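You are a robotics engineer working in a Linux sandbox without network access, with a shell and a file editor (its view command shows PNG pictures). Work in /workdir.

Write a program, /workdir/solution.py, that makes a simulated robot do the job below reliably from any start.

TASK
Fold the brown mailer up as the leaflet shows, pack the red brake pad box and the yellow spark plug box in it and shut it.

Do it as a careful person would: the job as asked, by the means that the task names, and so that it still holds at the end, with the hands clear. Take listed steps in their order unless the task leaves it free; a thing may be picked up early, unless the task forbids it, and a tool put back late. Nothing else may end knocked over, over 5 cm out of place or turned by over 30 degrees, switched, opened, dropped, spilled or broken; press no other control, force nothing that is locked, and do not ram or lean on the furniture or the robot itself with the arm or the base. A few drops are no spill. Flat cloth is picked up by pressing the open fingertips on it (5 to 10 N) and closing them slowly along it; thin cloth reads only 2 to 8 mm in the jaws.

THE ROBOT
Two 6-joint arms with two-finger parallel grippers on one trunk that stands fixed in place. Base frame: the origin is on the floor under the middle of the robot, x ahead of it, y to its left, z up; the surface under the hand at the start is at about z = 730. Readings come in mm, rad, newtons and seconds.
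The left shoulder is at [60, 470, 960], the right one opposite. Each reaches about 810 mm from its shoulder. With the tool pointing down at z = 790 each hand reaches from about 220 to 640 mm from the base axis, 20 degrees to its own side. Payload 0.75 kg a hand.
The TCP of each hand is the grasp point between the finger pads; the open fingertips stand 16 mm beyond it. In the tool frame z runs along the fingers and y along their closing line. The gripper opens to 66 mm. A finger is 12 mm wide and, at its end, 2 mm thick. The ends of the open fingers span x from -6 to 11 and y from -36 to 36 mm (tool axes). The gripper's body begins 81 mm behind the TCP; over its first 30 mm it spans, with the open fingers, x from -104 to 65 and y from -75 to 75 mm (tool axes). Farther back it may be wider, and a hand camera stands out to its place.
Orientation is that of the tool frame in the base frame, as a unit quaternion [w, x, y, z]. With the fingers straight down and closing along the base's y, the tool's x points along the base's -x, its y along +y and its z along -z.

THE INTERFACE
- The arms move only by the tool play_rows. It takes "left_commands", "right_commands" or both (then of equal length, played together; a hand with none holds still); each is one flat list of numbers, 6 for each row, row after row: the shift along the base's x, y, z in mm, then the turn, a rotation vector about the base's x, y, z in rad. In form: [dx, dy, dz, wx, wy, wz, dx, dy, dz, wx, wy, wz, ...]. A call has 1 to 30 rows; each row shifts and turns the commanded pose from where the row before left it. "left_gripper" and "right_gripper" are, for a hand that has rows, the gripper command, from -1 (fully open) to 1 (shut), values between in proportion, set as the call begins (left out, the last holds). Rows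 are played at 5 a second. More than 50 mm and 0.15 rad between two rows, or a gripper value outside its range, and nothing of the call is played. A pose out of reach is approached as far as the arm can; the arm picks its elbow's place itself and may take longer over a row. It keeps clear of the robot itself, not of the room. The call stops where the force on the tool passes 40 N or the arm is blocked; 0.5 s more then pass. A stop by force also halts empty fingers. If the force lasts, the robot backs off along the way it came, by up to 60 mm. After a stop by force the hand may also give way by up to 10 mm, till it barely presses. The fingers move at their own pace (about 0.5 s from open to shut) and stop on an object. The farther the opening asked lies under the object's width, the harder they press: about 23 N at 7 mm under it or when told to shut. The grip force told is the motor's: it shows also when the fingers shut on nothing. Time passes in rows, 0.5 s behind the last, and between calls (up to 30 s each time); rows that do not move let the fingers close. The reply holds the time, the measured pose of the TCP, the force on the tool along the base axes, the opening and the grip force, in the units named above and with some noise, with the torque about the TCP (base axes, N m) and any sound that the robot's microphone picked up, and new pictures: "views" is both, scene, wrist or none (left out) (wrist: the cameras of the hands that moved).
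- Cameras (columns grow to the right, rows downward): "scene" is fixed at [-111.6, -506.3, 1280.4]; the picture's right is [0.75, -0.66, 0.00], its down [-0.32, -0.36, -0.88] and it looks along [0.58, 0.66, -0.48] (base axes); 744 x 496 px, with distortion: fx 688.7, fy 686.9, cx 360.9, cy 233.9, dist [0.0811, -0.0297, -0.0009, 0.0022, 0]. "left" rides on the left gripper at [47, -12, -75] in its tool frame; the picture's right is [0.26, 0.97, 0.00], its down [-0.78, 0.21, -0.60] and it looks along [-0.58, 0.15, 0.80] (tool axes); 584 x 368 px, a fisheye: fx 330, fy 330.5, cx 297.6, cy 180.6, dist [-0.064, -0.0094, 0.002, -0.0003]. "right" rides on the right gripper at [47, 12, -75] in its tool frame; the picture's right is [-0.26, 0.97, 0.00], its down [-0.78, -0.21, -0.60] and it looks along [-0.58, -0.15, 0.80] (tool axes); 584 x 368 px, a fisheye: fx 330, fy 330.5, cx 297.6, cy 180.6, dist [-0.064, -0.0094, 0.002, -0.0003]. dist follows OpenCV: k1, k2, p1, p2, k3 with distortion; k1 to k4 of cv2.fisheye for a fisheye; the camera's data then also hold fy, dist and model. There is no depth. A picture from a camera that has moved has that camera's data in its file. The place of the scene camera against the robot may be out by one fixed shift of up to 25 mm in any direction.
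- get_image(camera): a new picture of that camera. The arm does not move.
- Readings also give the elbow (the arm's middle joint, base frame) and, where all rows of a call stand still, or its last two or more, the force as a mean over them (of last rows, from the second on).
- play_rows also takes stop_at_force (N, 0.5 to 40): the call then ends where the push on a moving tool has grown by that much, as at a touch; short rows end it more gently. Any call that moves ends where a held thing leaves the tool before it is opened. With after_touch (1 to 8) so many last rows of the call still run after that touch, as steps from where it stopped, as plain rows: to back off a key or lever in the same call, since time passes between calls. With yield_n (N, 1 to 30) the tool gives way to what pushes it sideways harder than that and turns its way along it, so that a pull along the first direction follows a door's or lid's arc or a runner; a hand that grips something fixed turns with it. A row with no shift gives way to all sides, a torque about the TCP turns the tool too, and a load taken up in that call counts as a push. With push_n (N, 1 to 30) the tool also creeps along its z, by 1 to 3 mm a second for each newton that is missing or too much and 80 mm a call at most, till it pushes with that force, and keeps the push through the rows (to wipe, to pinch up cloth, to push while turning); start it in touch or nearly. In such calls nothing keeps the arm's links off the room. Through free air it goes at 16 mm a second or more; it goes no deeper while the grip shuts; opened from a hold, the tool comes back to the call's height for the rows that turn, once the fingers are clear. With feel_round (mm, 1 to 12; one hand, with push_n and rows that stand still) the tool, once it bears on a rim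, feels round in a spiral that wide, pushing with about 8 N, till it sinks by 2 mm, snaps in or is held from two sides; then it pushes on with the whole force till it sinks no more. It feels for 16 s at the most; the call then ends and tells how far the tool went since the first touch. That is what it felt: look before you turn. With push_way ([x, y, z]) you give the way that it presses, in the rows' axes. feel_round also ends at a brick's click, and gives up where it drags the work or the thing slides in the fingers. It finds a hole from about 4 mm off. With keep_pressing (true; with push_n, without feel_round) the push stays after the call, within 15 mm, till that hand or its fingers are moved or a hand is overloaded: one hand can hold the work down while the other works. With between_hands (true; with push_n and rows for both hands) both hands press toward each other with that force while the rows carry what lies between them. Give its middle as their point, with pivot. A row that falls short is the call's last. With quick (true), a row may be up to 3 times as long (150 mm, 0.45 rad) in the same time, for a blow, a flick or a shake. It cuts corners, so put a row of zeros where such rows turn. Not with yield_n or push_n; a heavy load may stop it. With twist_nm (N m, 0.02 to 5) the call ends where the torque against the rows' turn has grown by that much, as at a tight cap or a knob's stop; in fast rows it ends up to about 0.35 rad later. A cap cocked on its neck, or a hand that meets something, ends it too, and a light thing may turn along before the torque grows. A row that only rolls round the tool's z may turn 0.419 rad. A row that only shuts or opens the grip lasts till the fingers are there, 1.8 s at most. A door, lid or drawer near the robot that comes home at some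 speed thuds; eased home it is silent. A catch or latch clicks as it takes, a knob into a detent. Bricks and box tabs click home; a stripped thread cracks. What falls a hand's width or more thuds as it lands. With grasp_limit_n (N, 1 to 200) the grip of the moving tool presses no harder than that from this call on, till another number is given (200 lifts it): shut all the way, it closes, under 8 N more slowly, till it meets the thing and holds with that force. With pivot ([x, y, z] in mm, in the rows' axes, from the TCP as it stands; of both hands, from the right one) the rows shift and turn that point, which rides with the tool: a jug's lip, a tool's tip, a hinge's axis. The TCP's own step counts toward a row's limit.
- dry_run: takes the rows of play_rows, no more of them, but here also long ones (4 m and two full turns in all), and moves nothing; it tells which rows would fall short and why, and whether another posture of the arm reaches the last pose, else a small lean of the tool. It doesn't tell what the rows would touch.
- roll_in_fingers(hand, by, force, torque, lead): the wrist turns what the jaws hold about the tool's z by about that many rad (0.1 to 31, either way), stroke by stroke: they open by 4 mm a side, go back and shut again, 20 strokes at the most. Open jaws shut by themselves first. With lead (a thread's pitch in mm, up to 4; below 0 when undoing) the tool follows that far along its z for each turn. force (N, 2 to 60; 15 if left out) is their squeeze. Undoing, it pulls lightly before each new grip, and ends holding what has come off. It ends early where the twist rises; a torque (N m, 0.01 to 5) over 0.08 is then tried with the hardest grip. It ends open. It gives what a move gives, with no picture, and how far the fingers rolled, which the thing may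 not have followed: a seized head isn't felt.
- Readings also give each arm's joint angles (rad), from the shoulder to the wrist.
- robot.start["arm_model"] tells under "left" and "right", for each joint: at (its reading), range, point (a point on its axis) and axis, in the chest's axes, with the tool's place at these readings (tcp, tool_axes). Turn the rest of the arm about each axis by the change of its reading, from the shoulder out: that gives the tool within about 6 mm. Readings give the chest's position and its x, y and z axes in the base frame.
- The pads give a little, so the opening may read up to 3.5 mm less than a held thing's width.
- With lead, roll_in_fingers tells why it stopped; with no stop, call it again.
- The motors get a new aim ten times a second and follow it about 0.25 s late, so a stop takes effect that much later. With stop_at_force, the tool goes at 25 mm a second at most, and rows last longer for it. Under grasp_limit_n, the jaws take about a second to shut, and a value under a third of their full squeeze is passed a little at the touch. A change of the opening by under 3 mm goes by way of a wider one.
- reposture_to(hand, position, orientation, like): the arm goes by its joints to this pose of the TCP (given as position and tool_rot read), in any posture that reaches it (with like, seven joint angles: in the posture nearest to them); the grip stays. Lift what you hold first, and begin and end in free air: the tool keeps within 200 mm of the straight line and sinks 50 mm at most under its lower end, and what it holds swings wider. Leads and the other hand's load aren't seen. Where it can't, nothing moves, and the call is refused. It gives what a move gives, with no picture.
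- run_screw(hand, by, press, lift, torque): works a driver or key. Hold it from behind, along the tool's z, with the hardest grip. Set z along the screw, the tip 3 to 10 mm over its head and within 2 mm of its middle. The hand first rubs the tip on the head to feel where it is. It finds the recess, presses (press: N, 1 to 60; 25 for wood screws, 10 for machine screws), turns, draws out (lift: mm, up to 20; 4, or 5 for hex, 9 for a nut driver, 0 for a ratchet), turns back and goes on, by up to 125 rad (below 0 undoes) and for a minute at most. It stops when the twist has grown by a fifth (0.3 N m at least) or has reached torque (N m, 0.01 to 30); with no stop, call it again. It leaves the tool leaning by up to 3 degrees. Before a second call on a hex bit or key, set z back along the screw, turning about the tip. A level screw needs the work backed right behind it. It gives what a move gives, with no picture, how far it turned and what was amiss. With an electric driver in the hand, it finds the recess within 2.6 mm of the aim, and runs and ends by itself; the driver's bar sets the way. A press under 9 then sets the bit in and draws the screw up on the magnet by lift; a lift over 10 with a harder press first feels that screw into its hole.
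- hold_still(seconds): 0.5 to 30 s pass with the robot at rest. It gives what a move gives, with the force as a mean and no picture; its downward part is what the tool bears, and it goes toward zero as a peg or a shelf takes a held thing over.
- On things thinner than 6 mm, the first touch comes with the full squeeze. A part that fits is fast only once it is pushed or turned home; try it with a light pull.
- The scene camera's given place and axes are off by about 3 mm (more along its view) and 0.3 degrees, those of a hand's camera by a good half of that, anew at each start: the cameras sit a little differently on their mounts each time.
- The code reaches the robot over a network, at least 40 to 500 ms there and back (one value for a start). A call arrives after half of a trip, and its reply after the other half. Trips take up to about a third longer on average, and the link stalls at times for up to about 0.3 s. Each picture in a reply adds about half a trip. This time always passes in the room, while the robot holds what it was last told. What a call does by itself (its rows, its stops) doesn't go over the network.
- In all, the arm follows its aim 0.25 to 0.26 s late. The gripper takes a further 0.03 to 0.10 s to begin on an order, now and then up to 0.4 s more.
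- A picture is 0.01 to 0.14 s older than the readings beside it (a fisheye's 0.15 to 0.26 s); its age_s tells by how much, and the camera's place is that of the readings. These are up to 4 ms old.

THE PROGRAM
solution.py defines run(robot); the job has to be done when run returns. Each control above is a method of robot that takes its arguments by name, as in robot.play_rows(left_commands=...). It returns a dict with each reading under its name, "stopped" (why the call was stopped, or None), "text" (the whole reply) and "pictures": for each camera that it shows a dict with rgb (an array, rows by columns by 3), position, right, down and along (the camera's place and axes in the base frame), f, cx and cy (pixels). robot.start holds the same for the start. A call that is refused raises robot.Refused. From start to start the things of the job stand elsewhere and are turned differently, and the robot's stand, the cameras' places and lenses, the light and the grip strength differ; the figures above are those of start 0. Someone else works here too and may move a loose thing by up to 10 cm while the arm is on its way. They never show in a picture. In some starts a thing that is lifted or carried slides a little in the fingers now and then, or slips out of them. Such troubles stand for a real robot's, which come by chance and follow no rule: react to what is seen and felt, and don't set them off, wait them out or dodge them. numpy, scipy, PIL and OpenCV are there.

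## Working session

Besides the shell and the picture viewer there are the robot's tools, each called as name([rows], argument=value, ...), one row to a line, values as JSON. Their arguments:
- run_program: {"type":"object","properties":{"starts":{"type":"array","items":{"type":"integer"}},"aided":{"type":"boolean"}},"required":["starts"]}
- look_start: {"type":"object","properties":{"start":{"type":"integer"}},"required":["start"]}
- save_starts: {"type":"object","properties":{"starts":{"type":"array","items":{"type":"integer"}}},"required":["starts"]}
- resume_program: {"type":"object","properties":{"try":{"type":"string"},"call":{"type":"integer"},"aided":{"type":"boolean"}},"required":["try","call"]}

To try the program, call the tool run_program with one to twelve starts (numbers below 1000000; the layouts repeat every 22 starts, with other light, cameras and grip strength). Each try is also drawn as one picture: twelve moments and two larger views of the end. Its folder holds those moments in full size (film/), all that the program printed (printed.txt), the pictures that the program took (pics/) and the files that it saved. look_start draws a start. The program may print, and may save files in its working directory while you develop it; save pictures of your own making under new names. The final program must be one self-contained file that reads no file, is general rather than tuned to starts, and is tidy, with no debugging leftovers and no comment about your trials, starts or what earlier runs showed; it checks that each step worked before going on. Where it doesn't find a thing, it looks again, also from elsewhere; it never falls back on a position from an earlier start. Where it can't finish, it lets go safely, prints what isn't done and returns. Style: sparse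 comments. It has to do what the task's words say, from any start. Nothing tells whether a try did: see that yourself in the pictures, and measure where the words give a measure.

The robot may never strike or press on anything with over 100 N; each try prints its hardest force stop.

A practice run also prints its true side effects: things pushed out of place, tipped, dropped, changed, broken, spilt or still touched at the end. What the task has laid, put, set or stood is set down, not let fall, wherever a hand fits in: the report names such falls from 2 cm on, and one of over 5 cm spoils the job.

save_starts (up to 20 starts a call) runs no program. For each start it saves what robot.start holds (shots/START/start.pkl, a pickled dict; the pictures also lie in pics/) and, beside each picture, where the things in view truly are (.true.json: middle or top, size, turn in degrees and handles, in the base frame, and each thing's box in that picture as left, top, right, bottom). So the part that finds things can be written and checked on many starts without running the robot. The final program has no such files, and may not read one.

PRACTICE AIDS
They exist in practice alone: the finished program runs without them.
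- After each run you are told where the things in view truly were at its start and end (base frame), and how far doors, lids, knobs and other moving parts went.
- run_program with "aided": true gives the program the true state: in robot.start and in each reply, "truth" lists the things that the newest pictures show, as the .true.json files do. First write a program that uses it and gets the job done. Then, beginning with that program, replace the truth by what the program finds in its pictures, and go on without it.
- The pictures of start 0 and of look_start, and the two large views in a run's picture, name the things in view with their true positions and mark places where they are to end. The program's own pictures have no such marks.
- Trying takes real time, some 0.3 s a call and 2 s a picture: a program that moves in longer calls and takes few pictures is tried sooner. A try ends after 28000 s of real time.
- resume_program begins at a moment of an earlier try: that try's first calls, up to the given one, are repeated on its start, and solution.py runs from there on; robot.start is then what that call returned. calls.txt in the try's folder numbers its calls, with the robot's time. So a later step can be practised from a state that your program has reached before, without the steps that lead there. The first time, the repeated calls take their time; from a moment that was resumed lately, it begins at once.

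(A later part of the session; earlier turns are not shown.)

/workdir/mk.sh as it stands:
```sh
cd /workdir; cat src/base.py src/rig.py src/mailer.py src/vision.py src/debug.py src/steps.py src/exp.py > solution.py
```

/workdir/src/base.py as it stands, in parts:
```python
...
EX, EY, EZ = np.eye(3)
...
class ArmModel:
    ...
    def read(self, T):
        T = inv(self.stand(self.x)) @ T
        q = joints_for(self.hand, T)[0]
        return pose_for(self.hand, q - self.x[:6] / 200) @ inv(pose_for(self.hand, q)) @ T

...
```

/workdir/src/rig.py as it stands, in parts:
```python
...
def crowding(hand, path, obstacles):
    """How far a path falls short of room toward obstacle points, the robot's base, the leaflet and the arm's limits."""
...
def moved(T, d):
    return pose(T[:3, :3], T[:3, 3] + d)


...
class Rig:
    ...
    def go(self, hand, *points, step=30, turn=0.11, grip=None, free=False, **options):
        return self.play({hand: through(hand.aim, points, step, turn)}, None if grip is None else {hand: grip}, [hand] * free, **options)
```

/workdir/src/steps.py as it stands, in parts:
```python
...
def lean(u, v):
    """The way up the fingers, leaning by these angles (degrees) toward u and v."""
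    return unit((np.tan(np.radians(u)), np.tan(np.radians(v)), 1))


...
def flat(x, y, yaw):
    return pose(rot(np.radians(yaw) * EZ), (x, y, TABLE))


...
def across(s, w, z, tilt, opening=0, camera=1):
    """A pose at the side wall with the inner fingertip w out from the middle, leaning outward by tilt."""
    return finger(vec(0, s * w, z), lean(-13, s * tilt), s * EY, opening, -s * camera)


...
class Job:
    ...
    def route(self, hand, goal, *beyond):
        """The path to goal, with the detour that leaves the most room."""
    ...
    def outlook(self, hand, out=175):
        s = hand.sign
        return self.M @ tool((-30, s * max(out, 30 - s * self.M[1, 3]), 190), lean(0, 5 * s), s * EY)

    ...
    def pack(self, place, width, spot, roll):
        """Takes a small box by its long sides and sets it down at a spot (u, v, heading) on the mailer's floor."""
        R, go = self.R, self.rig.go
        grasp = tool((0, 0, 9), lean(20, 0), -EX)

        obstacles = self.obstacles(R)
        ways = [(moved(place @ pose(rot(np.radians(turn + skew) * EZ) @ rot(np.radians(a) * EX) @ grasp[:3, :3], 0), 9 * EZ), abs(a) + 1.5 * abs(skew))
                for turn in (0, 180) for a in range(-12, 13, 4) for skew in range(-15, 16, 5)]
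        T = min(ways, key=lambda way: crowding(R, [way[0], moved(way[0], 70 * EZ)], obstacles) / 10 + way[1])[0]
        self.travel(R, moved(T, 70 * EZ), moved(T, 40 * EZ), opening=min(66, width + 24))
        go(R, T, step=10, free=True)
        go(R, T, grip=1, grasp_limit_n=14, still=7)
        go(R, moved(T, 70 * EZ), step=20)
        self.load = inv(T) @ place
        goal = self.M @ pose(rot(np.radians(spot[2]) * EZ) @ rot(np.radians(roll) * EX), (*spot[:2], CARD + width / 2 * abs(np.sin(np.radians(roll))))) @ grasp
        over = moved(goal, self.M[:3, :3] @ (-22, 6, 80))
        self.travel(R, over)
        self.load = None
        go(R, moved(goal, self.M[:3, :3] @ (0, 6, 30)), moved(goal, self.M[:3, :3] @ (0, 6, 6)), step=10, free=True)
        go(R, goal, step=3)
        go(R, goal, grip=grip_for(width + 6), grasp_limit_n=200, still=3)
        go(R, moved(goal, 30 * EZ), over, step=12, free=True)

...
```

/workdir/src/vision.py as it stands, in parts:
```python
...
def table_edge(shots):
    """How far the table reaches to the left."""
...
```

View /workdir/tmp/a.png

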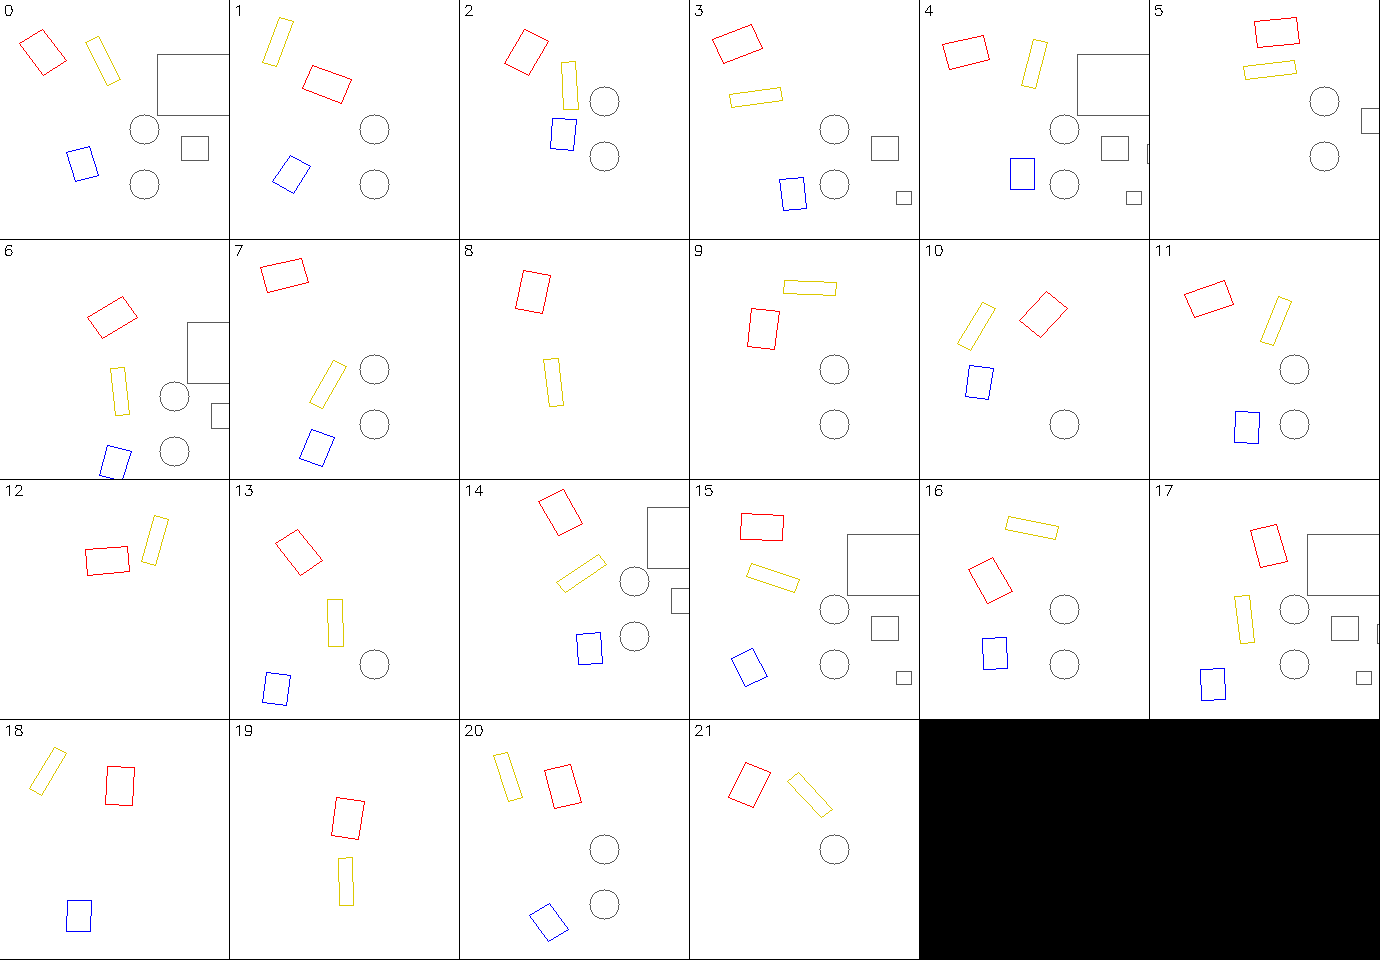

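```bash
cd /workdir && python3 - <<'EOF'
s=open('src/steps.py').read()
s=s.replace("lean(-13, s * tilt)","lean(-13 if camera > 0 else -5, s * tilt)")
s=s.replace("opening=min(66, width + 24)","opening=width + 16")
s=s.replace("go(R, moved(T, 70 * EZ), step=20)","go(R, moved(T, 85 * EZ), step=20)").replace("[way[0], moved(way[0], 70 * EZ)]","[way[0], moved(way[0], 85 * EZ)]").replace("(-22, 6, 80)","(-22, 6, 95)")
open('src/steps.py','w').write(s)
EOF
sh mk.sh
```

```text
(no output)
```

run_program(starts=[1,2,6,10,13,17], aided=true)

```text
start 1: the program ran to its end; ended at 515 s after 163 calls; force stops 0; side effects: none; picture: runs/056_start1/film.png
truly, at the start (base frame, mm): brown mailer middle [354.0, 38.0, 731.0], turned -57.0 degrees; red brake pad box middle [487.0, -222.0, 741.0], turned 158.0 degrees; brown mailer inside top [358.0, 41.0, 733.0], turned -57.0 degrees; yellow spark plug box middle [564.0, -140.0, 741.0], turned -109.0 degrees; brown mailer left outer wall middle [288.0, 141.0, 731.0], turned to -0.0 degrees (shut 90.0, open 0.0); round orange lens middle [405.0, -300.0, 754.0], turned -90.0 degrees; brown mailer left back ear middle [359.0, 176.0, 731.0], turned to 0.0 degrees (shut 90.0, open 0.0); round orange lens middle [305.0, -300.0, 754.0], turned -90.0 degrees; brown mailer left wall top middle [270.0, 168.0, 731.0], turned to -0.0 degrees (shut 90.0, open 0.0); brown mailer back wall middle [422.0, 82.0, 731.0], turned to -0.0 degrees (shut 90.0, open 0.0); brown mailer left front ear middle [227.0, 90.0, 731.0], turned to -0.0 degrees (shut 90.0, open 0.0); blue jet kit box middle [323.0, -163.0, 739.0], turned -121.0 degrees; brown mailer left inner wall middle [253.0, 195.0, 731.0], turned to -0.0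 degrees (shut 90.0, open 0.0); brown mailer front wall middle [287.0, -5.0, 731.0], turned to 0.0 degrees (shut 90.0, open 0.0); brown mailer left lid wing middle [432.0, 212.0, 731.0], turned to 0.0 degrees (shut 90.0, open 0.0); brown mailer lid middle [488.0, 125.0, 731.0], turned to -0.0 degrees (shut 90.0, open 0.0)
truly, at the end (base frame, mm): brown mailer middle [367.0, 34.0, 731.0], turned -92.0 degrees; red brake pad box middle [487.0, -222.0, 741.0], turned 158.0 degrees; brown mailer inside top [371.0, 33.0, 733.0], turned -92.0 degrees; yellow spark plug box middle [564.0, -140.0, 741.0], turned -109.0 degrees; brown mailer left lid wing middle [434.0, 135.0, 839.0], turned to -0.3 degrees (shut 90.0, open 0.0); brown mailer right lid wing middle [429.0, -71.0, 839.0], turned to -1.9 degrees (shut 90.0, open 0.0); brown mailer right inner wall middle [363.0, -138.0, 769.0], turned to 1.3 degrees (shut 90.0, open 0.0); brown mailer right front ear middle [329.0, -67.0, 761.0], turned to 59.6 degrees (shut 90.0, open 0.0); brown mailer left front ear middle [337.0, 130.0, 761.0], turned to 76.1 degrees (shut 90.0, open 0.0); brown mailer right wall top middle [363.0, -119.0, 744.0], turned to 41.1 degrees (shut 90.0, open 0.0); brown mailer tuck flap middle [439.0, 32.0, 914.0], turned to -0.0 degrees (shut 90.0, open 0.0); blue jet kit box middle [323.0, -167.0, 739.0], turned -118.0 degrees; brown mailer left back ear middle [404.0, 129.0, 761.0], turned to 72.4 degrees (shut 90.0, open 0.0); brown mailer right back ear middle [399.0, -66.0, 761.0], turned to 67.0 degrees (shut 90.0, open 0.0); brown mailer left inner wall middle [373.0, 220.0, 733.0], turned to 1.0 degrees (shut 90.0, open 0.0); brown mailer left wall top middle [372.0, 188.0, 732.0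], turned to 0.9 degrees (shut 90.0, open 0.0)
truly, parts that move: brown mailer left outer wall turns from 90 (shut) to 0 (open) degrees: -0 at the start, -0 to 6.5 on the way, 0.5 at the end; brown mailer left back ear turns from 90 (shut) to 0 (open) degrees: 0 at the start, -15.1 to 123.7 on the way, 72.4 at the end; brown mailer left wall top turns from 90 (shut) to 0 (open) degrees: -0 at the start, -0.1 to 1.3 on the way, 0.9 at the end; brown mailer back wall turns from 90 (shut) to 0 (open) degrees: -0 at the start, -0 to 141.4 on the way, 83.1 at the end; brown mailer left front ear turns from 90 (shut) to 0 (open) degrees: -0 at the start, -15.2 to 129.6 on the way, 76.1 at the end; brown mailer left inner wall turns from 90 (shut) to 0 (open) degrees: -0 at the start, -0 to 1.3 on the way, 1 at the end; brown mailer front wall turns from 90 (shut) to 0 (open) degrees: 0 at the start, 0 to 141 on the way, 83.1 at the end; brown mailer left lid wing turns from 90 (shut) to 0 (open) degrees: 0 at the start, -2.3 to 0.4 on the way, -0.3 at the end
trouble right side 164

start 2: the program ran to its end; ended at 438 s after 142 calls; force stops 0; side effects: none; picture: runs/056_start2/film.png
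truly, at the start (base frame, mm): brown mailer middle [372.0, 30.0, 731.0], turned -93.0 degrees; red brake pad box middle [545.0, -171.0, 741.0], turned -118.0 degrees; brown mailer inside top [376.0, 30.0, 733.0], turned -93.0 degrees; yellow spark plug box middle [484.0, -243.0, 741.0], turned -87.0 degrees; brown mailer left front ear middle [300.0, 147.0, 731.0], turned to -0.0 degrees (shut 90.0, open 0.0); brown mailer left outer wall middle [380.0, 152.0, 731.0], turned to -0.0 degrees (shut 90.0, open 0.0); brown mailer left wall top middle [382.0, 185.0, 731.0], turned to -0.0 degrees (shut 90.0, open 0.0); brown mailer front wall middle [292.0, 35.0, 731.0], turned to 0.0 degrees (shut 90.0, open 0.0); brown mailer left inner wall middle [383.0, 216.0, 731.0], turned to -0.0 degrees (shut 90.0, open 0.0); brown mailer left back ear middle [458.0, 138.0, 731.0], turned to 0.0 degrees (shut 90.0, open 0.0); brown mailer back wall middle [453.0, 25.0, 731.0], turned to -0.0 degrees (shut 90.0, open 0.0); round orange lens middle [355.0, -300.0, 754.0], turned -90.0 degrees; round orange lens middle [455.0, -300.0, 754.0], turned -90.0 degrees; blue jet kit box middle [396.0, -232.0, 739.0], turned -94.0 degrees; brown mailer right front ear middle [286.0, -77.0, 731.0], turned to -0.0 degrees (shut 90.0, open 0.0); brown mailer left lid wing middle [538.0, 123.0, 731.0], turned to 0.0 degrees (shut 90.0, open 0.0)
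truly, at the end (base frame, mm): brown mailer middle [368.0, 37.0, 731.0], turned -90.0 degrees; red brake pad box middle [545.0, -171.0, 741.0], turned -118.0 degrees; brown mailer inside top [372.0, 37.0, 733.0], turned -90.0 degrees; yellow spark plug box middle [484.0, -243.0, 741.0], turned -87.0 degrees; brown mailer left lid wing middle [435.0, 140.0, 839.0], turned to 0.6 degrees (shut 90.0, open 0.0); brown mailer right lid wing middle [435.0, -66.0, 839.0], turned to -1.1 degrees (shut 90.0, open 0.0); brown mailer right inner wall middle [367.0, -68.0, 794.0], turned to 64.7 degrees (shut 90.0, open 0.0); brown mailer right wall top middle [367.0, -94.0, 779.0], turned to 41.8 degrees (shut 90.0, open 0.0); brown mailer left front ear middle [335.0, 131.0, 762.0], turned to 78.6 degrees (shut 90.0, open 0.0); brown mailer right front ear middle [334.0, -57.0, 762.0], turned to 79.8 degrees (shut 90.0, open 0.0); brown mailer tuck flap middle [445.0, 37.0, 913.0], turned to 0.0 degrees (shut 90.0, open 0.0); brown mailer left back ear middle [402.0, 133.0, 762.0], turned to 74.6 degrees (shut 90.0, open 0.0); brown mailer right outer wall middle [367.0, -75.0, 754.0], turned to 49.9 degrees (shut 90.0, open 0.0); brown mailer right back ear middle [401.0, -57.0, 762.0], turned to 78.7 degrees (shut 90.0, open 0.0); brown mailer left inner wall middle [368.0, 223.0, 733.0], turned to 1.0 degrees (shut 90.0, open 0.0); brown mailer left wall top middle [368.0, 192.0, 732.0], turned to 0.9 degrees (shut 90.0, open 0.0)
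truly, parts that move: brown mailer left front ear turns from 90 (shut) to 0 (open) degrees: -0 at the start, -15.3 to 133.7 on the way, 78.6 at the end; brown mailer left outer wall turns from 90 (shut) to 0 (open) degrees: -0 at the start, -0.1 to 8.1 on the way, 0.5 at the end; brown mailer left wall top turns from 90 (shut) to 0 (open) degrees: -0 at the start, -0 to 1.3 on the way, 0.9 at the end; brown mailer front wall turns from 90 (shut) to 0 (open) degrees: 0 at the start, 0 to 139.5 on the way, 82 at the end; brown mailer left inner wall turns from 90 (shut) to 0 (open) degrees: -0 at the start, -0 to 1.3 on the way, 1 at the end; brown mailer left back ear turns from 90 (shut) to 0 (open) degrees: 0 at the start, -14.5 to 127.5 on the way, 74.6 at the end; brown mailer back wall turns from 90 (shut) to 0 (open) degrees: -0 at the start, -0 to 139.3 on the way, 81 at the end; brown mailer right front ear turns from 90 (shut) to 0 (open) degrees: -0 at the start, -10.3 to 135.4 on the way, 79.8 at the end
trouble right side 143

start 6: the program ran to its end; ended at 1008 s after 319 calls; force stops 0; side effects: none; picture: runs/056_start6/film.png
truly, at the start (base frame, mm): brown mailer middle [251.0, 7.0, 731.0], turned -79.0 degrees; red brake pad box middle [499.0, -248.0, 741.0], turned -147.0 degrees; brown mailer inside top [255.0, 8.0, 733.0], turned -79.0 degrees; yellow spark plug box middle [364.0, -260.0, 741.0], turned -85.0 degrees; round orange lens middle [355.0, -350.0, 754.0], turned -90.0 degrees; brown mailer back wall middle [330.0, 22.0, 731.0], turned to -0.0 degrees (shut 90.0, open 0.0); brown mailer left back ear middle [308.0, 132.0, 731.0], turned to 0.0 degrees (shut 90.0, open 0.0); brown mailer lid middle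 [408.0, 37.0, 731.0], turned to -0.0 degrees (shut 90.0, open 0.0); round orange lens middle [255.0, -350.0, 754.0], turned -90.0 degrees; brown mailer left lid wing middle [389.0, 138.0, 731.0], turned to 0.0 degrees (shut 90.0, open 0.0); chrome reflector bowl middle [320.0, -435.0, 741.0], turned -90.0 degrees; brown mailer left outer wall middle [228.0, 128.0, 731.0], turned to -0.0 degrees (shut 90.0, open 0.0); brown mailer tuck flap middle [481.0, 51.0, 731.0], turned to -0.0 degrees (shut 90.0, open 0.0); brown mailer left wall top middle [222.0, 159.0, 731.0], turned to -0.0 degrees (shut 90.0, open 0.0); blue jet kit box middle [234.0, -252.0, 739.0], turned -105.0 degrees; black lamp housing middle [435.0, -485.0, 744.0], turned -90.0 degrees
truly, at the end (base frame, mm): brown mailer right wall top middle [366.0, -61.0, 790.0], turned to 83.1 degrees (shut 90.0, open 0.0); brown mailer left wall top middle [390.0, 118.0, 789.0], turned to 91.1 degrees (shut 90.0, open 0.0); brown mailer right outer wall middle [366.0, -64.0, 761.0], turned to 89.6 degrees (shut 90.0, open 0.0); brown mailer right lid wing middle [369.0, -52.0, 766.0], turned to 92.1 degrees (shut 90.0, open 0.0); brown mailer right inner wall middle [367.0, -57.0, 762.0], turned to 96.1 degrees (shut 90.0, open 0.0); brown mailer left outer wall middle [391.0, 121.0, 761.0], turned to 89.5 degrees (shut 90.0, open 0.0); brown mailer left lid wing middle [390.0, 109.0, 766.0], turned to 92.4 degrees (shut 90.0, open 0.0); brown mailer left inner wall middle [390.0, 114.0, 761.0], turned to 88.1 degrees (shut 90.0, open 0.0); brown mailer lid middle [379.0, 29.0, 787.0], turned to 91.8 degrees (shut 90.0, open 0.0); blue jet kit box middle [234.0, -252.0, 739.0], turned -105.0 degrees; brown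 mailer front wall middle [327.0, 35.0, 760.0], turned to 89.6 degrees (shut 90.0, open 0.0); brown mailer tuck flap middle [330.0, 35.0, 759.0], turned to 87.7 degrees (shut 90.0, open 0.0); brown mailer back wall middle [429.0, 22.0, 761.0], turned to 90.9 degrees (shut 90.0, open 0.0); round orange lens middle [355.0, -350.0, 754.0], turned -90.0 degrees; round orange lens middle [255.0, -350.0, 754.0], turned -90.0 degrees; chrome reflector bowl middle [320.0, -435.0, 741.0], turned -90.0 degrees
truly, parts that move: brown mailer back wall turns from 90 (shut) to 0 (open) degrees: -0 at the start, -0 to 141.5 on the way, 90.9 at the end; brown mailer left back ear turns from 90 (shut) to 0 (open) degrees: 0 at the start, -15.6 to 125.9 on the way, 89.4 at the end; brown mailer lid turns from 90 (shut) to 0 (open) degrees: -0 at the start, -3.3 to 91.8 on the way, 91.8 at the end; brown mailer left lid wing turns from 90 (shut) to 0 (open) degrees: 0 at the start, 0 to 154.8 on the way, 92.4 at the end; brown mailer left outer wall turns from 90 (shut) to 0 (open) degrees: -0 at the start, -0 to 90.4 on the way, 89.5 at the end; brown mailer tuck flap turns from 90 (shut) to 0 (open) degrees: -0 at the start, -0 to 127.6 on the way, 87.7 at the end; brown mailer left wall top turns from 90 (shut) to 0 (open) degrees: -0 at the start, -0.1 to 93.3 on the way, 91.1 at the end; brown mailer right inner wall turns from 90 (shut) to 0 (open) degrees: -0 at the start, -0.9 to 111 on the way, 96.1 at the end

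start 10: the program ran to its end; ended at 496 s after 163 calls; force stops 0; side effects: none; picture: runs/056_start10/film.png
truly, at the start (base frame, mm): brown mailer middle [343.0, 77.0, 731.0], turned -111.0 degrees; red brake pad box middle [505.0, -266.0, 741.0], turned -131.0 degrees; brown mailer inside top [346.0, 76.0, 733.0], turned -111.0 degrees; yellow spark plug box middle [483.0, -154.0, 741.0], turned -119.0 degrees; brown mailer front wall middle [268.0, 106.0, 731.0], turned to 0.0 degrees (shut 90.0, open 0.0); brown mailer left front ear middle [309.0, 211.0, 731.0], turned to -0.0 degrees (shut 90.0, open 0.0); brown mailer left outer wall middle [386.0, 192.0, 731.0], turned to -0.0 degrees (shut 90.0, open 0.0); brown mailer left wall top middle [398.0, 222.0, 731.0], turned to -0.0 degrees (shut 90.0, open 0.0); brown mailer left back ear middle [457.0, 154.0, 731.0], turned to 0.0 degrees (shut 90.0, open 0.0); brown mailer back wall middle [418.0, 48.0, 731.0], turned to -0.0 degrees (shut 90.0, open 0.0); brown mailer left inner wall middle [409.0, 251.0, 731.0], turned to -0.0 degrees (shut 90.0, open 0.0); blue jet kit box middle [381.0, -159.0, 739.0], turned -98.0 degrees; brown mailer right front ear middle [229.0, 1.0, 731.0], turned to -0.0 degrees (shut 90.0, open 0.0); round orange lens middle [305.0, -300.0, 754.0], turned -90.0 degrees; brown mailer right inner wall middle [276.0, -97.0, 731.0], turned to -0.0 degrees (shut 90.0, open 0.0); brown mailer right outer wall middle [299.0, -37.0, 731.0], turned to -0.0 degrees (shut 90.0, open 0.0)
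truly, at the end (base frame, mm): brown mailer middle [377.0, 33.0, 731.0], turned -91.0 degrees; red brake pad box middle [505.0, -266.0, 741.0], turned -131.0 degrees; brown mailer inside top [381.0, 33.0, 733.0], turned -91.0 degrees; yellow spark plug box middle [483.0, -154.0, 741.0], turned -119.0 degrees; brown mailer left lid wing middle [444.0, 135.0, 839.0], turned to 0.3 degrees (shut 90.0, open 0.0); brown mailer right lid wing middle [439.0, -71.0, 839.0], turned to -1.7 degrees (shut 90.0, open 0.0); brown mailer right inner wall middle [373.0, -148.0, 756.0], turned to 1.1 degrees (shut 90.0, open 0.0); brown mailer left front ear middle [347.0, 129.0, 761.0], turned to 77.8 degrees (shut 90.0, open 0.0); brown mailer right front ear middle [340.0, -67.0, 761.0], turned to 59.1 degrees (shut 90.0, open 0.0); brown mailer left back ear middle [413.0, 128.0, 762.0], turned to 76.0 degrees (shut 90.0, open 0.0); brown mailer tuck flap middle [449.0, 32.0, 914.0], turned to 0.0 degrees (shut 90.0, open 0.0); brown mailer left inner wall middle [382.0, 220.0, 733.0], turned to 0.9 degrees (shut 90.0, open 0.0); brown mailer left wall top middle [381.0, 188.0, 732.0], turned to 0.9 degrees (shut 90.0, open 0.0); brown mailer right wall top middle [374.0, -121.0, 739.0], turned to 24.5 degrees (shut 90.0, open 0.0); brown mailer right back ear middle [409.0, -64.0, 762.0], turned to 72.7 degrees (shut 90.0, open 0.0); blue jet kit box middle [380.0, -168.0, 739.0], turned -94.0 degrees
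truly, parts that move: brown mailer front wall turns from 90 (shut) to 0 (open) degrees: 0 at the start, 0 to 141.2 on the way, 84 at the end; brown mailer left front ear turns from 90 (shut) to 0 (open) degrees: -0 at the start, -14.9 to 132.3 on the way, 77.8 at the end; brown mailer left outer wall turns from 90 (shut) to 0 (open) degrees: -0 at the start, -0.5 to 8.8 on the way, 0.6 at the end; brown mailer left wall top turns from 90 (shut) to 0 (open) degrees: -0 at the start, -0.3 to 1.3 on the way, 0.9 at the end; brown mailer left back ear turns from 90 (shut) to 0 (open) degrees: 0 at the start, -14.8 to 129.7 on the way, 76 at the end; brown mailer back wall turns from 90 (shut) to 0 (open) degrees: -0 at the start, -0 to 141.3 on the way, 82.9 at the end; brown mailer left inner wall turns from 90 (shut) to 0 (open) degrees: -0 at the start, -0.1 to 1.3 on the way, 0.9 at the end; brown mailer right front ear turns from 90 (shut) to 0 (open) degrees: -0 at the start, -14.3 to 125.3 on the way, 59.1 at the end
trouble right side 164

start 13: the program ran to its end; ended at 949 s after 323 calls; force stops 0; side effects: none; picture: runs/056_start13/film.png
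truly, at the start (base frame, mm): brown mailer middle [335.0, 69.0, 731.0], turned -78.0 degrees; red brake pad box middle [509.0, -175.0, 741.0], turned -54.0 degrees; brown mailer inside top [339.0, 70.0, 733.0], turned -78.0 degrees; yellow spark plug box middle [380.0, -236.0, 741.0], turned -89.0 degrees; blue jet kit box middle [260.0, -138.0, 739.0], turned -97.0 degrees; brown mailer right inner wall middle [373.0, -113.0, 731.0], turned to -0.0 degrees (shut 90.0, open 0.0); brown mailer right wall top middle [366.0, -82.0, 731.0], turned to -0.0 degrees (shut 90.0, open 0.0); brown mailer left outer wall middle [310.0, 189.0, 731.0], turned to -0.0 degrees (shut 90.0, open 0.0); round orange lens middle [305.0, -300.0, 754.0], turned -90.0 degrees; brown mailer back wall middle [414.0, 86.0, 731.0], turned to -0.0 degrees (shut 90.0, open 0.0); brown mailer right front ear middle [280.0, -57.0, 731.0], turned to -0.0 degrees (shut 90.0, open 0.0); brown mailer left back ear middle [390.0, 195.0, 731.0], turned to 0.0 degrees (shut 90.0, open 0.0); brown mailer right outer wall middle [360.0, -51.0, 731.0], turned to -0.0 degrees (shut 90.0, open 0.0); brown mailer front wall middle [256.0, 53.0, 731.0], turned to 0.0 degrees (shut 90.0, open 0.0); brown mailer left wall top middle [304.0, 221.0, 731.0], turned to -0.0 degrees (shut 90.0, open 0.0); brown mailer left front ear middle [235.0, 164.0, 731.0], turned to -0.0 degrees (shut 90.0, open 0.0)
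truly, at the end (base frame, mm): brown mailer middle [382.0, 25.0, 731.0], turned -99.0 degrees; brown mailer right wall top middle [368.0, -64.0, 790.0], turned to 88.6 degrees (shut 90.0, open 0.0); brown mailer left wall top middle [396.0, 114.0, 789.0], turned to 91.8 degrees (shut 90.0, open 0.0); brown mailer left outer wall middle [397.0, 118.0, 761.0], turned to 89.5 degrees (shut 90.0, open 0.0); brown mailer right outer wall middle [368.0, -67.0, 761.0], turned to 89.5 degrees (shut 90.0, open 0.0); brown mailer right lid wing middle [371.0, -56.0, 766.0], turned to 88.9 degrees (shut 90.0, open 0.0); brown mailer left lid wing middle [396.0, 105.0, 766.0], turned to 91.8 degrees (shut 90.0, open 0.0); brown mailer right inner wall middle [369.0, -60.0, 761.0], turned to 90.7 degrees (shut 90.0, open 0.0); brown mailer left inner wall middle [396.0, 111.0, 761.0], turned to 87.4 degrees (shut 90.0, open 0.0); blue jet kit box middle [260.0, -138.0, 739.0], turned -97.0 degrees; brown mailer lid middle [383.0, 25.0, 787.0], turned to 91.9 degrees (shut 90.0, open 0.0); round orange lens middle [305.0, -300.0, 754.0], turned -90.0 degrees; brown mailer front wall middle [331.0, 33.0, 760.0], turned to 89.7 degrees (shut 90.0, open 0.0); brown mailer tuck flap middle [334.0, 33.0, 759.0], turned to 87.6 degrees (shut 90.0, open 0.0); round orange lens middle [405.0, -303.0, 754.0], turned -89.0 degrees; brown mailer back wall middle [433.0, 17.0, 761.0], turned to 90.7 degrees (shut 90.0, open 0.0)
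truly, parts that move: brown mailer right inner wall turns from 90 (shut) to 0 (open) degrees: -0 at the start, -0.1 to 108.6 on the way, 90.7 at the end; brown mailer right wall top turns from 90 (shut) to 0 (open) degrees: -0 at the start, -0.1 to 89.2 on the way, 88.6 at the end; brown mailer left outer wall turns from 90 (shut) to 0 (open) degrees: -0 at the start, -0.2 to 90.4 on the way, 89.5 at the end; brown mailer back wall turns from 90 (shut) to 0 (open) degrees: -0 at the start, -0 to 140.4 on the way, 90.7 at the end; brown mailer right front ear turns from 90 (shut) to 0 (open) degrees: -0 at the start, -12.2 to 131.5 on the way, 89.4 at the end; brown mailer left back ear turns from 90 (shut) to 0 (open) degrees: 0 at the start, -14.5 to 133.5 on the way, 89.4 at the end; brown mailer right outer wall turns from 90 (shut) to 0 (open) degrees: -0 at the start, -0 to 90.4 on the way, 89.5 at the end; brown mailer front wall turns from 90 (shut) to 0 (open) degrees: 0 at the start, 0 to 140.4 on the way, 89.7 at the end

start 17: the program ran to its end; ended at 488 s after 164 calls; force stops 0; side effects: none; picture: runs/056_start17/film.png
truly, at the start (base frame, mm): brown mailer middle [315.0, 51.0, 731.0], turned -73.0 degrees; red brake pad box middle [520.0, -258.0, 741.0], turned 105.0 degrees; brown mailer inside top [318.0, 52.0, 733.0], turned -73.0 degrees; yellow spark plug box middle [386.0, -218.0, 741.0], turned -84.0 degrees; round orange lens middle [405.0, -300.0, 754.0], turned -90.0 degrees; round orange lens middle [305.0, -300.0, 754.0], turned -90.0 degrees; chrome reflector bowl middle [370.0, -385.0, 741.0], turned -90.0 degrees; large white bulb middle [280.0, -417.0, 757.0], turned -90.0 degrees; brown mailer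 front wall middle [238.0, 28.0, 731.0], turned to 0.0 degrees (shut 90.0, open 0.0); red reflector button middle [360.0, -457.0, 737.0], turned -90.0 degrees; blue jet kit box middle [268.0, -165.0, 739.0], turned -87.0 degrees; brown mailer right inner wall middle [369.0, -127.0, 731.0], turned to -0.0 degrees (shut 90.0, open 0.0); black lamp housing middle [485.0, -435.0, 744.0], turned -90.0 degrees; brown mailer back wall middle [392.0, 75.0, 731.0], turned to -0.0 degrees (shut 90.0, open 0.0); brown mailer right front ear middle [272.0, -79.0, 731.0], turned to -0.0 degrees (shut 90.0, open 0.0); small orange bulb middle [280.0, -465.0, 754.0], turned -90.0 degrees
truly, at the end (base frame, mm): brown mailer middle [368.0, 39.0, 731.0], turned -90.0 degrees; red brake pad box middle [520.0, -258.0, 741.0], turned 105.0 degrees; brown mailer inside top [372.0, 39.0, 733.0], turned -90.0 degrees; yellow spark plug box middle [386.0, -218.0, 741.0], turned -84.0 degrees; brown mailer left lid wing middle [434.0, 143.0, 839.0], turned to 0.3 degrees (shut 90.0, open 0.0); brown mailer right lid wing middle [436.0, -63.0, 839.0], turned to -1.0 degrees (shut 90.0, open 0.0); brown mailer right inner wall middle [369.0, -66.0, 794.0], turned to 65.3 degrees (shut 90.0, open 0.0); brown mailer right wall top middle [369.0, -92.0, 779.0], turned to 41.1 degrees (shut 90.0, open 0.0); brown mailer left front ear middle [333.0, 133.0, 762.0], turned to 78.6 degrees (shut 90.0, open 0.0); brown mailer right front ear middle [335.0, -55.0, 762.0], turned to 79.0 degrees (shut 90.0, open 0.0); brown mailer right outer wall middle [369.0, -73.0, 754.0], turned to 49.9 degrees (shut 90.0, open 0.0); brown mailer left back ear middle [402.0, 138.0, 762.0], turned to 67.2 degrees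 (shut 90.0, open 0.0); brown mailer tuck flap middle [444.0, 40.0, 913.0], turned to -0.0 degrees (shut 90.0, open 0.0); brown mailer right back ear middle [402.0, -55.0, 762.0], turned to 79.2 degrees (shut 90.0, open 0.0); brown mailer left inner wall middle [367.0, 225.0, 733.0], turned to 1.0 degrees (shut 90.0, open 0.0); brown mailer left wall top middle [367.0, 194.0, 732.0], turned to 0.9 degrees (shut 90.0, open 0.0)
truly, parts that move: brown mailer front wall turns from 90 (shut) to 0 (open) degrees: 0 at the start, 0 to 140.5 on the way, 81.4 at the end; brown mailer right inner wall turns from 90 (shut) to 0 (open) degrees: -0 at the start, -0 to 111.3 on the way, 65.3 at the end; brown mailer back wall turns from 90 (shut) to 0 (open) degrees: -0 at the start, -0 to 140.1 on the way, 81.6 at the end; brown mailer right front ear turns from 90 (shut) to 0 (open) degrees: -0 at the start, -12.3 to 128.4 on the way, 79 at the end; brown mailer right wall top turns from 90 (shut) to 0 (open) degrees: -0 at the start, -0 to 76.4 on the way, 41.1 at the end; brown mailer right outer wall turns from 90 (shut) to 0 (open) degrees: -0 at the start, -0 to 90.4 on the way, 49.9 at the end; brown mailer left front ear turns from 90 (shut) to 0 (open) degrees: -0 at the start, -14.4 to 133.6 on the way, 78.6 at the end; brown mailer left outer wall turns from 90 (shut) to 0 (open) degrees: -0 at the start, -0 to 6.8 on the way, 0.4 at the end
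trouble right side 165
```

```bash
cd /workdir; for d in runs/056*; do echo $d; grep '^#' $d/log.txt | sed -n '1p;$p' | cut -c1-200; grep '^#' $d/log.txt | tail -2 | head -1; done
```

```text
runs/056_start1
# misfit 2.6 edge 293 [-0.1 -0.6] [-0.9 -0.6 -0.4] [-1.   3.3 -4.8]
# TROUBLE right side
# F=83 B=83 lfe=76 lbe=72 rfe=60 rbe=67 ro=10 rt=41
runs/056_start10
# misfit 1.5 edge 297 [-7.7 -0.8] [0.5 1.1 2.4] [-0.   0.2  2.1]
# TROUBLE right side
# F=84 B=83 lfe=78 lbe=76 rfe=59 rbe=73 ro=6 rt=24
runs/056_start13
# misfit 1.6 edge 293 [-2.2 -0.6] [-0.7  1.  -0.5] [ 0.8  0.9 -1.8]
# F=90 B=91 lid=92 tuck=88 lfe=89 lbe=89 lo=90 lt=92 li=87 lw=92 rfe=89 rbe=89 ro=90 rt=89 ri=91 rw=89
# F=84 B=91 lid=91 tuck=88 lfe=89 lbe=89 lo=90 lt=92 li=87 lw=92 rfe=89 rbe=89 ro=90 rt=89 ri=91 rw=89
runs/056_start17
# misfit 2.3 edge 292 [-0.1  2.3] [-0.8  0.9  0.2] [ 1.5  2.6 -3.3]
# TROUBLE right side
# F=81 B=82 lfe=79 lbe=67 rfe=79 rbe=79 ro=50 rt=41 ri=65
runs/056_start2
# misfit 1.6 edge 295 [1.5 1.4] [-1.1  0.6 -2.2] [0.6 0.9 1.6]
# TROUBLE right side
# F=82 B=81 lfe=79 lbe=75 rfe=80 rbe=79 ro=50 rt=42 ri=65
runs/056_start6
# misfit 2.0 edge 247 [ 0.3 -0. ] [-2.1  1.9 -0.7] [ 1.1 -1.5 -2.5]
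# F=90 B=91 lid=92 tuck=88 lfe=89 lbe=89 lo=90 lt=91 li=88 lw=92 rfe=89 rbe=89 ro=90 rt=83 ri=96 rw=92
# F=84 B=91 lid=91 tuck=88 lfe=89 lbe=89 lo=90 lt=91 li=88 lw=92 rfe=89 rbe=89 ro=90 rt=83 ri=96 rw=92
```

```bash
cd /workdir
cat > lg.sh <<'EOF'
# lg.sh RUN FROM TO [width]
cd /workdir; awk -v a=$2 -v b=$3 '($1>=a && $1<=b && $1!="#") || ($1=="#" && on) {print; on=1; next} {on=0}' runs/$1/log.txt | sed 's/\.[0-9]*\([] ]\)/\1/g; s/\[ */[/g; s/ \]/]/g; s/ g0 / /; s/-0\b/0/g; s/  */ /g' | cut -c1-${4:-160}
EOF
grep -n "hold_back" runs/056_start1/log.txt | head -1 | cut -c1-30; sh lg.sh 056_start1 126 163; echo; sh lg.sh 056_start2 118 142
```

```text
116:127 hold_back l [ 83.7 161
126 park r [-28 -264 188] d[0 0 -2] F[8 11 1] o66 
127 hold_back l [83 161 99] d[-2 0 3] F[-7 -1 4] o40 
128 hold_back l [75 70 65] d[1 -1 -1] F[-7 3 5] o40 
129 hold_back l [73 72 63] d[-2 0 -2] F[9 -1 -3] o2 g33 M384,144,732 0 t0 lid=0
130 hold_back l [49 72 68] d[0 0 -2] F[7 -1 -8] o2 g33 M383,144,732 0 t1 B=90 lid=1
131 raise_flap l [48 84 77] d[0 0 -1] F[-5 0 5] o2 g33 M383,147,760 0 t13 lo=6
132 raise_flap r [1 -241 46] d[0 -1 2] F[-5 -5 4] o0 g23 
133 raise_flap r [0 -204 35] d[-2 1 0] F[-5 -5 4] o0 g23 
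134 both l [53 72 70] d[3 3 1] F[6 1 -6] o2 g32 | r [1 -188 46] d[1 -2 -3] F[-5 -8 3] o0 g23 M383,146,734 0 t2 B=86 lid=4 lo=1 rbe=69 ri=12 ro=20 rt=13
135 bear l [53 72 66] d[13 -3 17] F[5 -3 19] o2 g33 M378,146,732 0 t0 lid=7 lw=-1 rbe=70 ri=13 rt=14
136 raise_flap r [16 -101 104] d[4 -2 1] F[-7 -10 3] o0 g23 M373,149,735 -2 t2 lo=3 lw=0 rbe=81 rfe=76 ri=10 ro=47 rt=64
137 bear l [53 74 73] d[2 1 3] F[-5 1 1] o2 g33 M378,146,740 -3 t5 lid=4 rfe=74 ro=42 rt=75
138 both l [54 74 69] d[0 2 -1] F[-6 4 4] o2 g34 | r [15 -98 101] d[3 -1 -1] F[8 7 -4] o0 g23 M371,30,738 -2 t4 lid=4 rbe=80 ri=9 ro=40 rt=78
139 bear l [49 73 66] d[10 -7 21] F[0 -1 20] o2 g33 M370,31,734 -2 t2 B=91 lid=3 rbe=71 ri=1 ro=7 rt=41
140 roll_in r [6 -94 95] d[3 1 -1] F[7 9 -4] o0 g23 M370,31,734 -3 t2 rw=-2
141 roll_in r [5 -103 92] d[0 -1 0] F[7 11 -4] o28 
142 roll_in r [5 -109 87] d[0 0 0] F[6 9 -4] o56 
143 roll_in r [5 -82 51] d[-1 -2 2] F[-5 -7 2] o56 
144 roll_in r [6 -76 45] d[1 -2 2] F[-5 -10 2] o44 M369,31,734 -3 t1 rbe=80 ro=10
145 roll_in r [4 -73 36] d[0 -1 2] F[-6 -10 3] o37 lid=2 rbe=88 ro=14
146 roll_in r [5 -75 29] d[1 -1 4] F[-5 -10 4] o31 M370,31,733 -3 t1 B=92 lo=2 rbe=89
147 roll_in r [7 -79 23] d[4 -2 6] F[-6 -13 5] o26 g1 M370,31,732 -3 t0 lid=0 lo=1 rbe=88 rw=-4
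148 roll_in r [10 -78 21] d[6 1 9] F[2 2 7] o24 M369,32,731 -3 t0 rbe=91 rfe=77
149 roll_in r [10 -89 21] d[6 -2 6] F[5 8 1] o2 g33 M369,32,732 -3 t0 rfe=74 rw=-5
150 roll_in r [10 -89 21] d[6 -2 6] F[6 6 0] o2 g9 
151 roll_in r [12 -90 16] d[26 11 38] F[5 1 32] o3 g10 M369,32,731 -3 t0 rbe=89 rfe=72 rw=-14
152 roll_in r [12 -93 11] d[-1 -3 -3] F[0 1 -7] o26 M368,32,732 -2 t0 B=90 lid=2 lw=-2 rbe=71 rfe=60 ro=9 rw=-7
153 roll_in r [-2 -94 81] d[-1 -2 -1] F[6 11 -4] o26 rw=-2
154 seat r [-46 -83 132] d[0 0 1] F[8 9 -4] o0 g26 
155 seat r [5 -77 86] d[0 -1 4] F[-4 -5 4] o0 g26 M368,33,732 -2 t0
156 seat r [0 -91 32] d[3 2 1] F[-1 -2 6] o0 g25 M368,33,731 -3 t0 rbe=67 rfe=58 ro=6 rt=37
157 seat r [5 -75 85] d[1 1 -4] F[6 6 -7] o0 g26 M368,32,732 -2 t0 rfe=60 rt=41
158 bear l [50 72 70] d[3 -1 6] F[1 -2 -3] o2 g33 M369,32,735 -3 t2 B=89 lw=-1 ro=9
159 let_go l [50 73 71] d[3 -1 7] F[-4 2 0] o24 M369,32,731 -3 t0 B=84 lid=1
160 let_go l [50 178 118] d[2 0 -2] F[6 -2 -5] o24 M367,34,731 -2 t0 F=83 lw=0
161 photograph r [-20 -211 165] d[-1 0 -1] F[-1 0 -5] o66 
162 photograph r [-29 -176 190] d[-3 -1 0] F[-6 -7 -1] o66 
163 photograph l [-26 174 190] d[-2 0 1] F[7 -7 0] o66 
# F=83 B=83 lfe=76 lbe=72 rfe=60 rbe=67 ro=10 rt=41
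# TROUBLE right side

118 roll_in r [5 -111 87] d[-2 1 0] F[7 9 -4] o56 M371,34,732 -2 t0 rfe=88 ro=84
119 roll_in r [6 -79 55] d[1 3 6] F[-3 -6 5] o56 M372,34,731 -2 t0 B=91 lid=2 rfe=91 ri=33 ro=90 rt=57
120 roll_in r [6 -73 49] d[1 3 6] F[-5 -9 4] o44 M372,34,732 -2 t0 rfe=92 rt=72
121 roll_in r [7 -75 40] d[5 2 6] F[-1 -2 3] o40 g1 M373,35,732 -2 t0 rfe=93 ri=52
122 roll_in r [7 -78 31] d[0 0 0] F[2 3 1] o32 g3 stopped in row 4 (right hand): the held thing left the tool; the commanded M373,36,732 -2 t0 ri=68 rt=74
123 roll_in r [4 -79 28] d[0 0 0] F[1 2 1] o31 stopped in row 1 (right hand): the held thing left the tool; the commanded M374,36,731 -2 t0 rfe=91 ri=72 ro=89
124 roll_in r [5 -79 27] d[4 0 2] F[-5 -9 6] o31 g1 
125 roll_in r [3 -81 19] d[2 1 2] F[-2 -5 3] o27 g3 M374,36,732 -2 t0 ri=86 rt=72
126 roll_in r [3 -84 17] d[0 0 0] F[-4 -6 0] o24 g1 stopped in row 2 (right hand): the held thing left the tool; the commanded M373,36,732 -2 t0 rfe=89 ri=94 rt
127 roll_in r [1 -84 10] d[0 -1 -1] F[-3 -6 4] o23 g1 ri=96
128 roll_in r [1 -90 11] d[0 2 -3] F[9 16 -10] o8 g21 ri=111 ro=90 rt=69
129 roll_in r [1 -90 11] d[-1 2 -3] F[8 16 -10] o9 g9 M373,35,732 -2 t0
130 roll_in r [0 -90 2] d[14 14 24] F[4 7 23] o9 g8 M372,35,731 -3 t0 F=81 ri=110 rt=70
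131 roll_in r [3 -89 4] d[3 0 4] F[-3 -5 0] o26 M372,35,732 -3 t0 ri=104 rt=68
132 roll_in r [-13 -95 64] d[0 -3 -5] F[6 9 -4] o26 g1 rfe=85 ri=66 ro=71 rt=43
133 seat r [-52 -86 126] d[1 -1 0] F[8 9 -4] o0 g15 rfe=80 ro=51 rt=42
134 seat r [7 -81 84] d[3 -2 3] F[-4 -5 4] o0 g16 rbe=88
135 seat r [1 -73 64] d[6 22 33] F[1 4 23] o0 g16 M372,35,731 -3 t0 B=92 rfe=86 ri=89 ro=53 rt=30
136 seat r [0 -76 87] d[-4 3 -2] F[6 6 -7] o0 g16 M372,35,732 -3 t0 rfe=80 ri=65 ro=51 rt=42
137 bear l [49 72 71] d[4 -1 7] F[-1 0 1] o2 g20 M373,33,735 -2 t2 B=90 rbe=86
138 let_go l [50 72 71] d[3 -1 8] F[-6 2 2] o24 M370,35,731 -3 t0 B=83 rbe=81 ro=50
139 let_go l [53 175 115] d[0 2 -4] F[9 -2 -8] o24 M368,37,731 0 t0 B=81 rbe=79
140 photograph r [-21 -215 164] d[1 -1 -1] F[1 1 -6] o66 
141 photograph r [-28 -180 189] d[-1 -3 -1] F[-7 -8 -1] o66 
142 photograph l [-19 170 190] d[0 -2 0] F[10 -7 -1] o66 
# F=82 B=81 lfe=79 lbe=75 rfe=80 rbe=79 ro=50 rt=42 ri=65
# TROUBLE right side
```

```bash
cd /workdir && cat > tmp/hist.py <<'EOF'
# hist.py RUN keys from to : true crease angles after each call, only where they change
import sys,re
run,keys=sys.argv[1],sys.argv[2].split(','); a,b=(int(x) for x in sys.argv[3:5]) if len(sys.argv)>3 else (0,9999)
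out=[]; last=None
for l in open('/workdir/runs/%s/log.txt'%run):
    if l[0]=='#': continue
    w=l.split(); n=int(w[0])
    kv=[x for x in w if x.split('=')[0] in keys and '=' in x]+['CLICK']*('click' in l)+['STOP']*('stopped' in l and 'left the tool' not in l)
    if kv and a<=n<=b: out.append(('| %s '%w[1][:9] if w[1]!=last else '')+'%d:%s'%(n,','.join(kv))); last=w[1]
print(run,' '.join(out))
EOF
for s in 1 2 6 10 13 17; do python3 tmp/hist.py 056_start$s F,rfe,rbe,rt 0 160; done
```

```text
056_start1 | lift_wall 63:F=2 64:F=1 | photograp 70:rbe=-1 | lift_wall 73:F=-0 74:F=14 75:F=139,rfe=-5 76:F=141,rfe=-14 77:F=87,rfe=-1 78:F=84 | hold 85:F=89 | bear 87:F=87 | let_go 99:F=84 | hold 107:F=89 | bear 109:F=88 | fold_ear 112:rfe=125 113:rfe=126 114:rfe=74 117:rbe=114 118:rbe=115 119:rbe=67,rfe=72 | let_go 121:F=84 | both 134:rbe=69,rt=13 | bear 135:rbe=70,rt=14 | raise_fla 136:rbe=81,rfe=76,rt=64 | bear 137:rfe=74,rt=75 | both 138:rbe=80,rt=78 | bear 139:rbe=71,rt=41 | roll_in 144:rbe=80 145:rbe=88 146:rbe=89 147:rbe=88 148:rbe=91,rfe=77 149:rfe=74 151:rbe=89,rfe=72 152:rbe=71,rfe=60 | seat 156:rbe=67,rfe=58,rt=37 157:rfe=60,rt=41 | let_go 160:F=83
056_start2 | lift_wall 39:F=4 40:F=1 | photograp 46:rbe=-1 | lift_wall 49:F=-0 50:F=13 51:F=139,rfe=-4 52:rfe=-10 53:F=87,rfe=-1 54:F=83 | hold 61:F=88 | bear 63:F=86 74:F=87 | let_go 75:F=83 | hold 83:F=90 | bear 85:F=87 | fold_ear 88:rfe=135 90:rfe=80 93:rbe=122 94:rbe=123 95:rbe=72,rfe=75 | let_go 97:F=83 | both 110:rbe=74,rt=11 | bear 111:rt=13 | raise_fla 112:rbe=87,rfe=83,rt=36 | bear 113:rt=38 | both 114:rfe=84,rt=30 | bear 115:rbe=89 | roll_in 116:rt=32 117:rfe=87 118:rfe=88 119:rfe=91,rt=57 120:rfe=92,rt=72 121:rfe=93 122:rt=74 123:rfe=91 125:rt=72 126:rfe=89,rt=70 128:rt=69 130:F=81,rt=70 131:rt=68 132:rfe=85,rt=43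 | seat 133:rfe=80,rt=42 134:rbe=88 135:rfe=86,rt=30 136:rfe=80,rt=42 | bear 137:rbe=86 | let_go 138:rbe=81 139:rbe=79
056_start6 | lift_wall 39:F=3 42:F=2 | photograp 46:rbe=-2 | lift_wall 49:F=-0 50:F=15 51:F=139,rfe=-5 52:F=141,rfe=-14 53:F=88,rfe=-1 54:F=84 | hold 61:F=89 | bear 63:F=88 | let_go 75:F=84 | hold 83:F=90 | bear 85:F=89 | fold_ear 88:rfe=131 90:rfe=78 93:rbe=124 94:rbe=126 95:rbe=74,rfe=76 | let_go 97:F=84 | both 110:rbe=75,rt=12 | raise_fla 112:rbe=88,rfe=86,rt=19 | bear 113:rt=16 | both 114:rt=14 | bear 115:rbe=89 | roll_in 116:rfe=87,rt=13 117:rfe=89,rt=8 118:rt=15 119:rbe=90,rfe=90,rt=61 120:rfe=92,rt=75 121:rfe=93,rt=79 122:F=81,rfe=89,rt=80 123:rt=82 126:rt=69 128:rt=73 | seat 133:rt=83,CLICK | let_go 137:F=83 | both 148:rt=84 | roll_in 160:F=84
056_start10 | lift_wall 63:F=2 | photograp 70:rbe=-1 | lift_wall 73:F=-0 74:F=14 75:F=139,rfe=-5 76:F=141,rfe=-14 77:F=88,rfe=-1 78:F=84 | hold 85:F=89 | bear 87:F=88 | let_go 99:F=84 | hold 107:F=90 | bear 109:F=89 | fold_ear 112:rfe=124 113:rfe=125 114:rfe=74 117:rbe=123 118:rbe=124 119:rbe=73 | let_go 121:F=84 | both 134:rbe=74,rt=11 | bear 135:rt=14 | raise_fla 136:rbe=73,rt=23 | roll_in 140:rt=26 143:rbe=74 145:rbe=87 146:rbe=89 147:F=90,rbe=86,rfe=72 148:F=91,rbe=89,rfe=74,rt=25 149:rbe=90,rfe=74 151:rbe=86,rfe=69 152:rbe=73,rfe=61 | seat 156:rfe=53 157:rfe=59 | let_go 160:F=84
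056_start13 | lift_wall 39:F=3 40:F=2 | photograp 46:rbe=-1 | lift_wall 49:F=-0 50:F=14 51:F=139,rfe=-4 52:F=140,rfe=-12 53:F=88,rfe=-1 54:F=83 | hold 61:F=89 | bear 63:F=87 | let_go 75:F=84 | hold 83:F=90 | bear 85:F=88 | fold_ear 88:rfe=130 89:rfe=132 90:rfe=78 93:rbe=124 94:rbe=125 95:rbe=73 | let_go 97:F=84 | both 110:rbe=75,rt=11 | raise_fla 112:rbe=88,rfe=87,rt=8 | bear 113:rt=6 | both 114:rt=5 | roll_in 116:rfe=88 117:rbe=90,rfe=90,rt=7 118:rt=11 119:rt=63 120:rfe=91,rt=74 121:rfe=90,rt=82 122:rfe=91,rt=84 123:rt=86 124:rt=87 125:rfe=89 126:rt=72 129:rt=80,CLICK | seat 134:rt=85 135:rt=86
056_start17 | lift_wall 63:F=2 | photograp 70:rbe=-1 | lift_wall 73:F=-0 74:F=14 75:F=139,rfe=-4 76:F=140,rfe=-12 77:F=88,rfe=-1 78:F=83 | hold 85:F=89 | bear 87:F=88 | let_go 99:F=84 | hold 107:F=88 | fold_ear 112:rfe=127 113:rfe=128 114:rfe=76 117:rbe=126 118:rbe=127 119:rbe=75 | let_go 121:F=84 | both 134:rbe=76,rt=10 | bear 135:rt=11 | raise_fla 136:rbe=89,rfe=86 | bear 137:rt=10 | both 138:rt=9 | roll_in 140:rfe=88 141:rfe=89 142:rbe=90,rt=13 143:rfe=90,rt=55 144:rt=69 145:rfe=95,rt=74 146:rfe=89,rt=76 147:rfe=90,rt=73 148:rt=71 150:rt=69 152:F=81 153:rt=68 154:rfe=89,rt=66 | seat 155:rt=60 157:rfe=88,rt=72 158:rbe=88,rfe=79,rt=41 | bear 159:rbe=86 | let_go 160:rbe=81
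```

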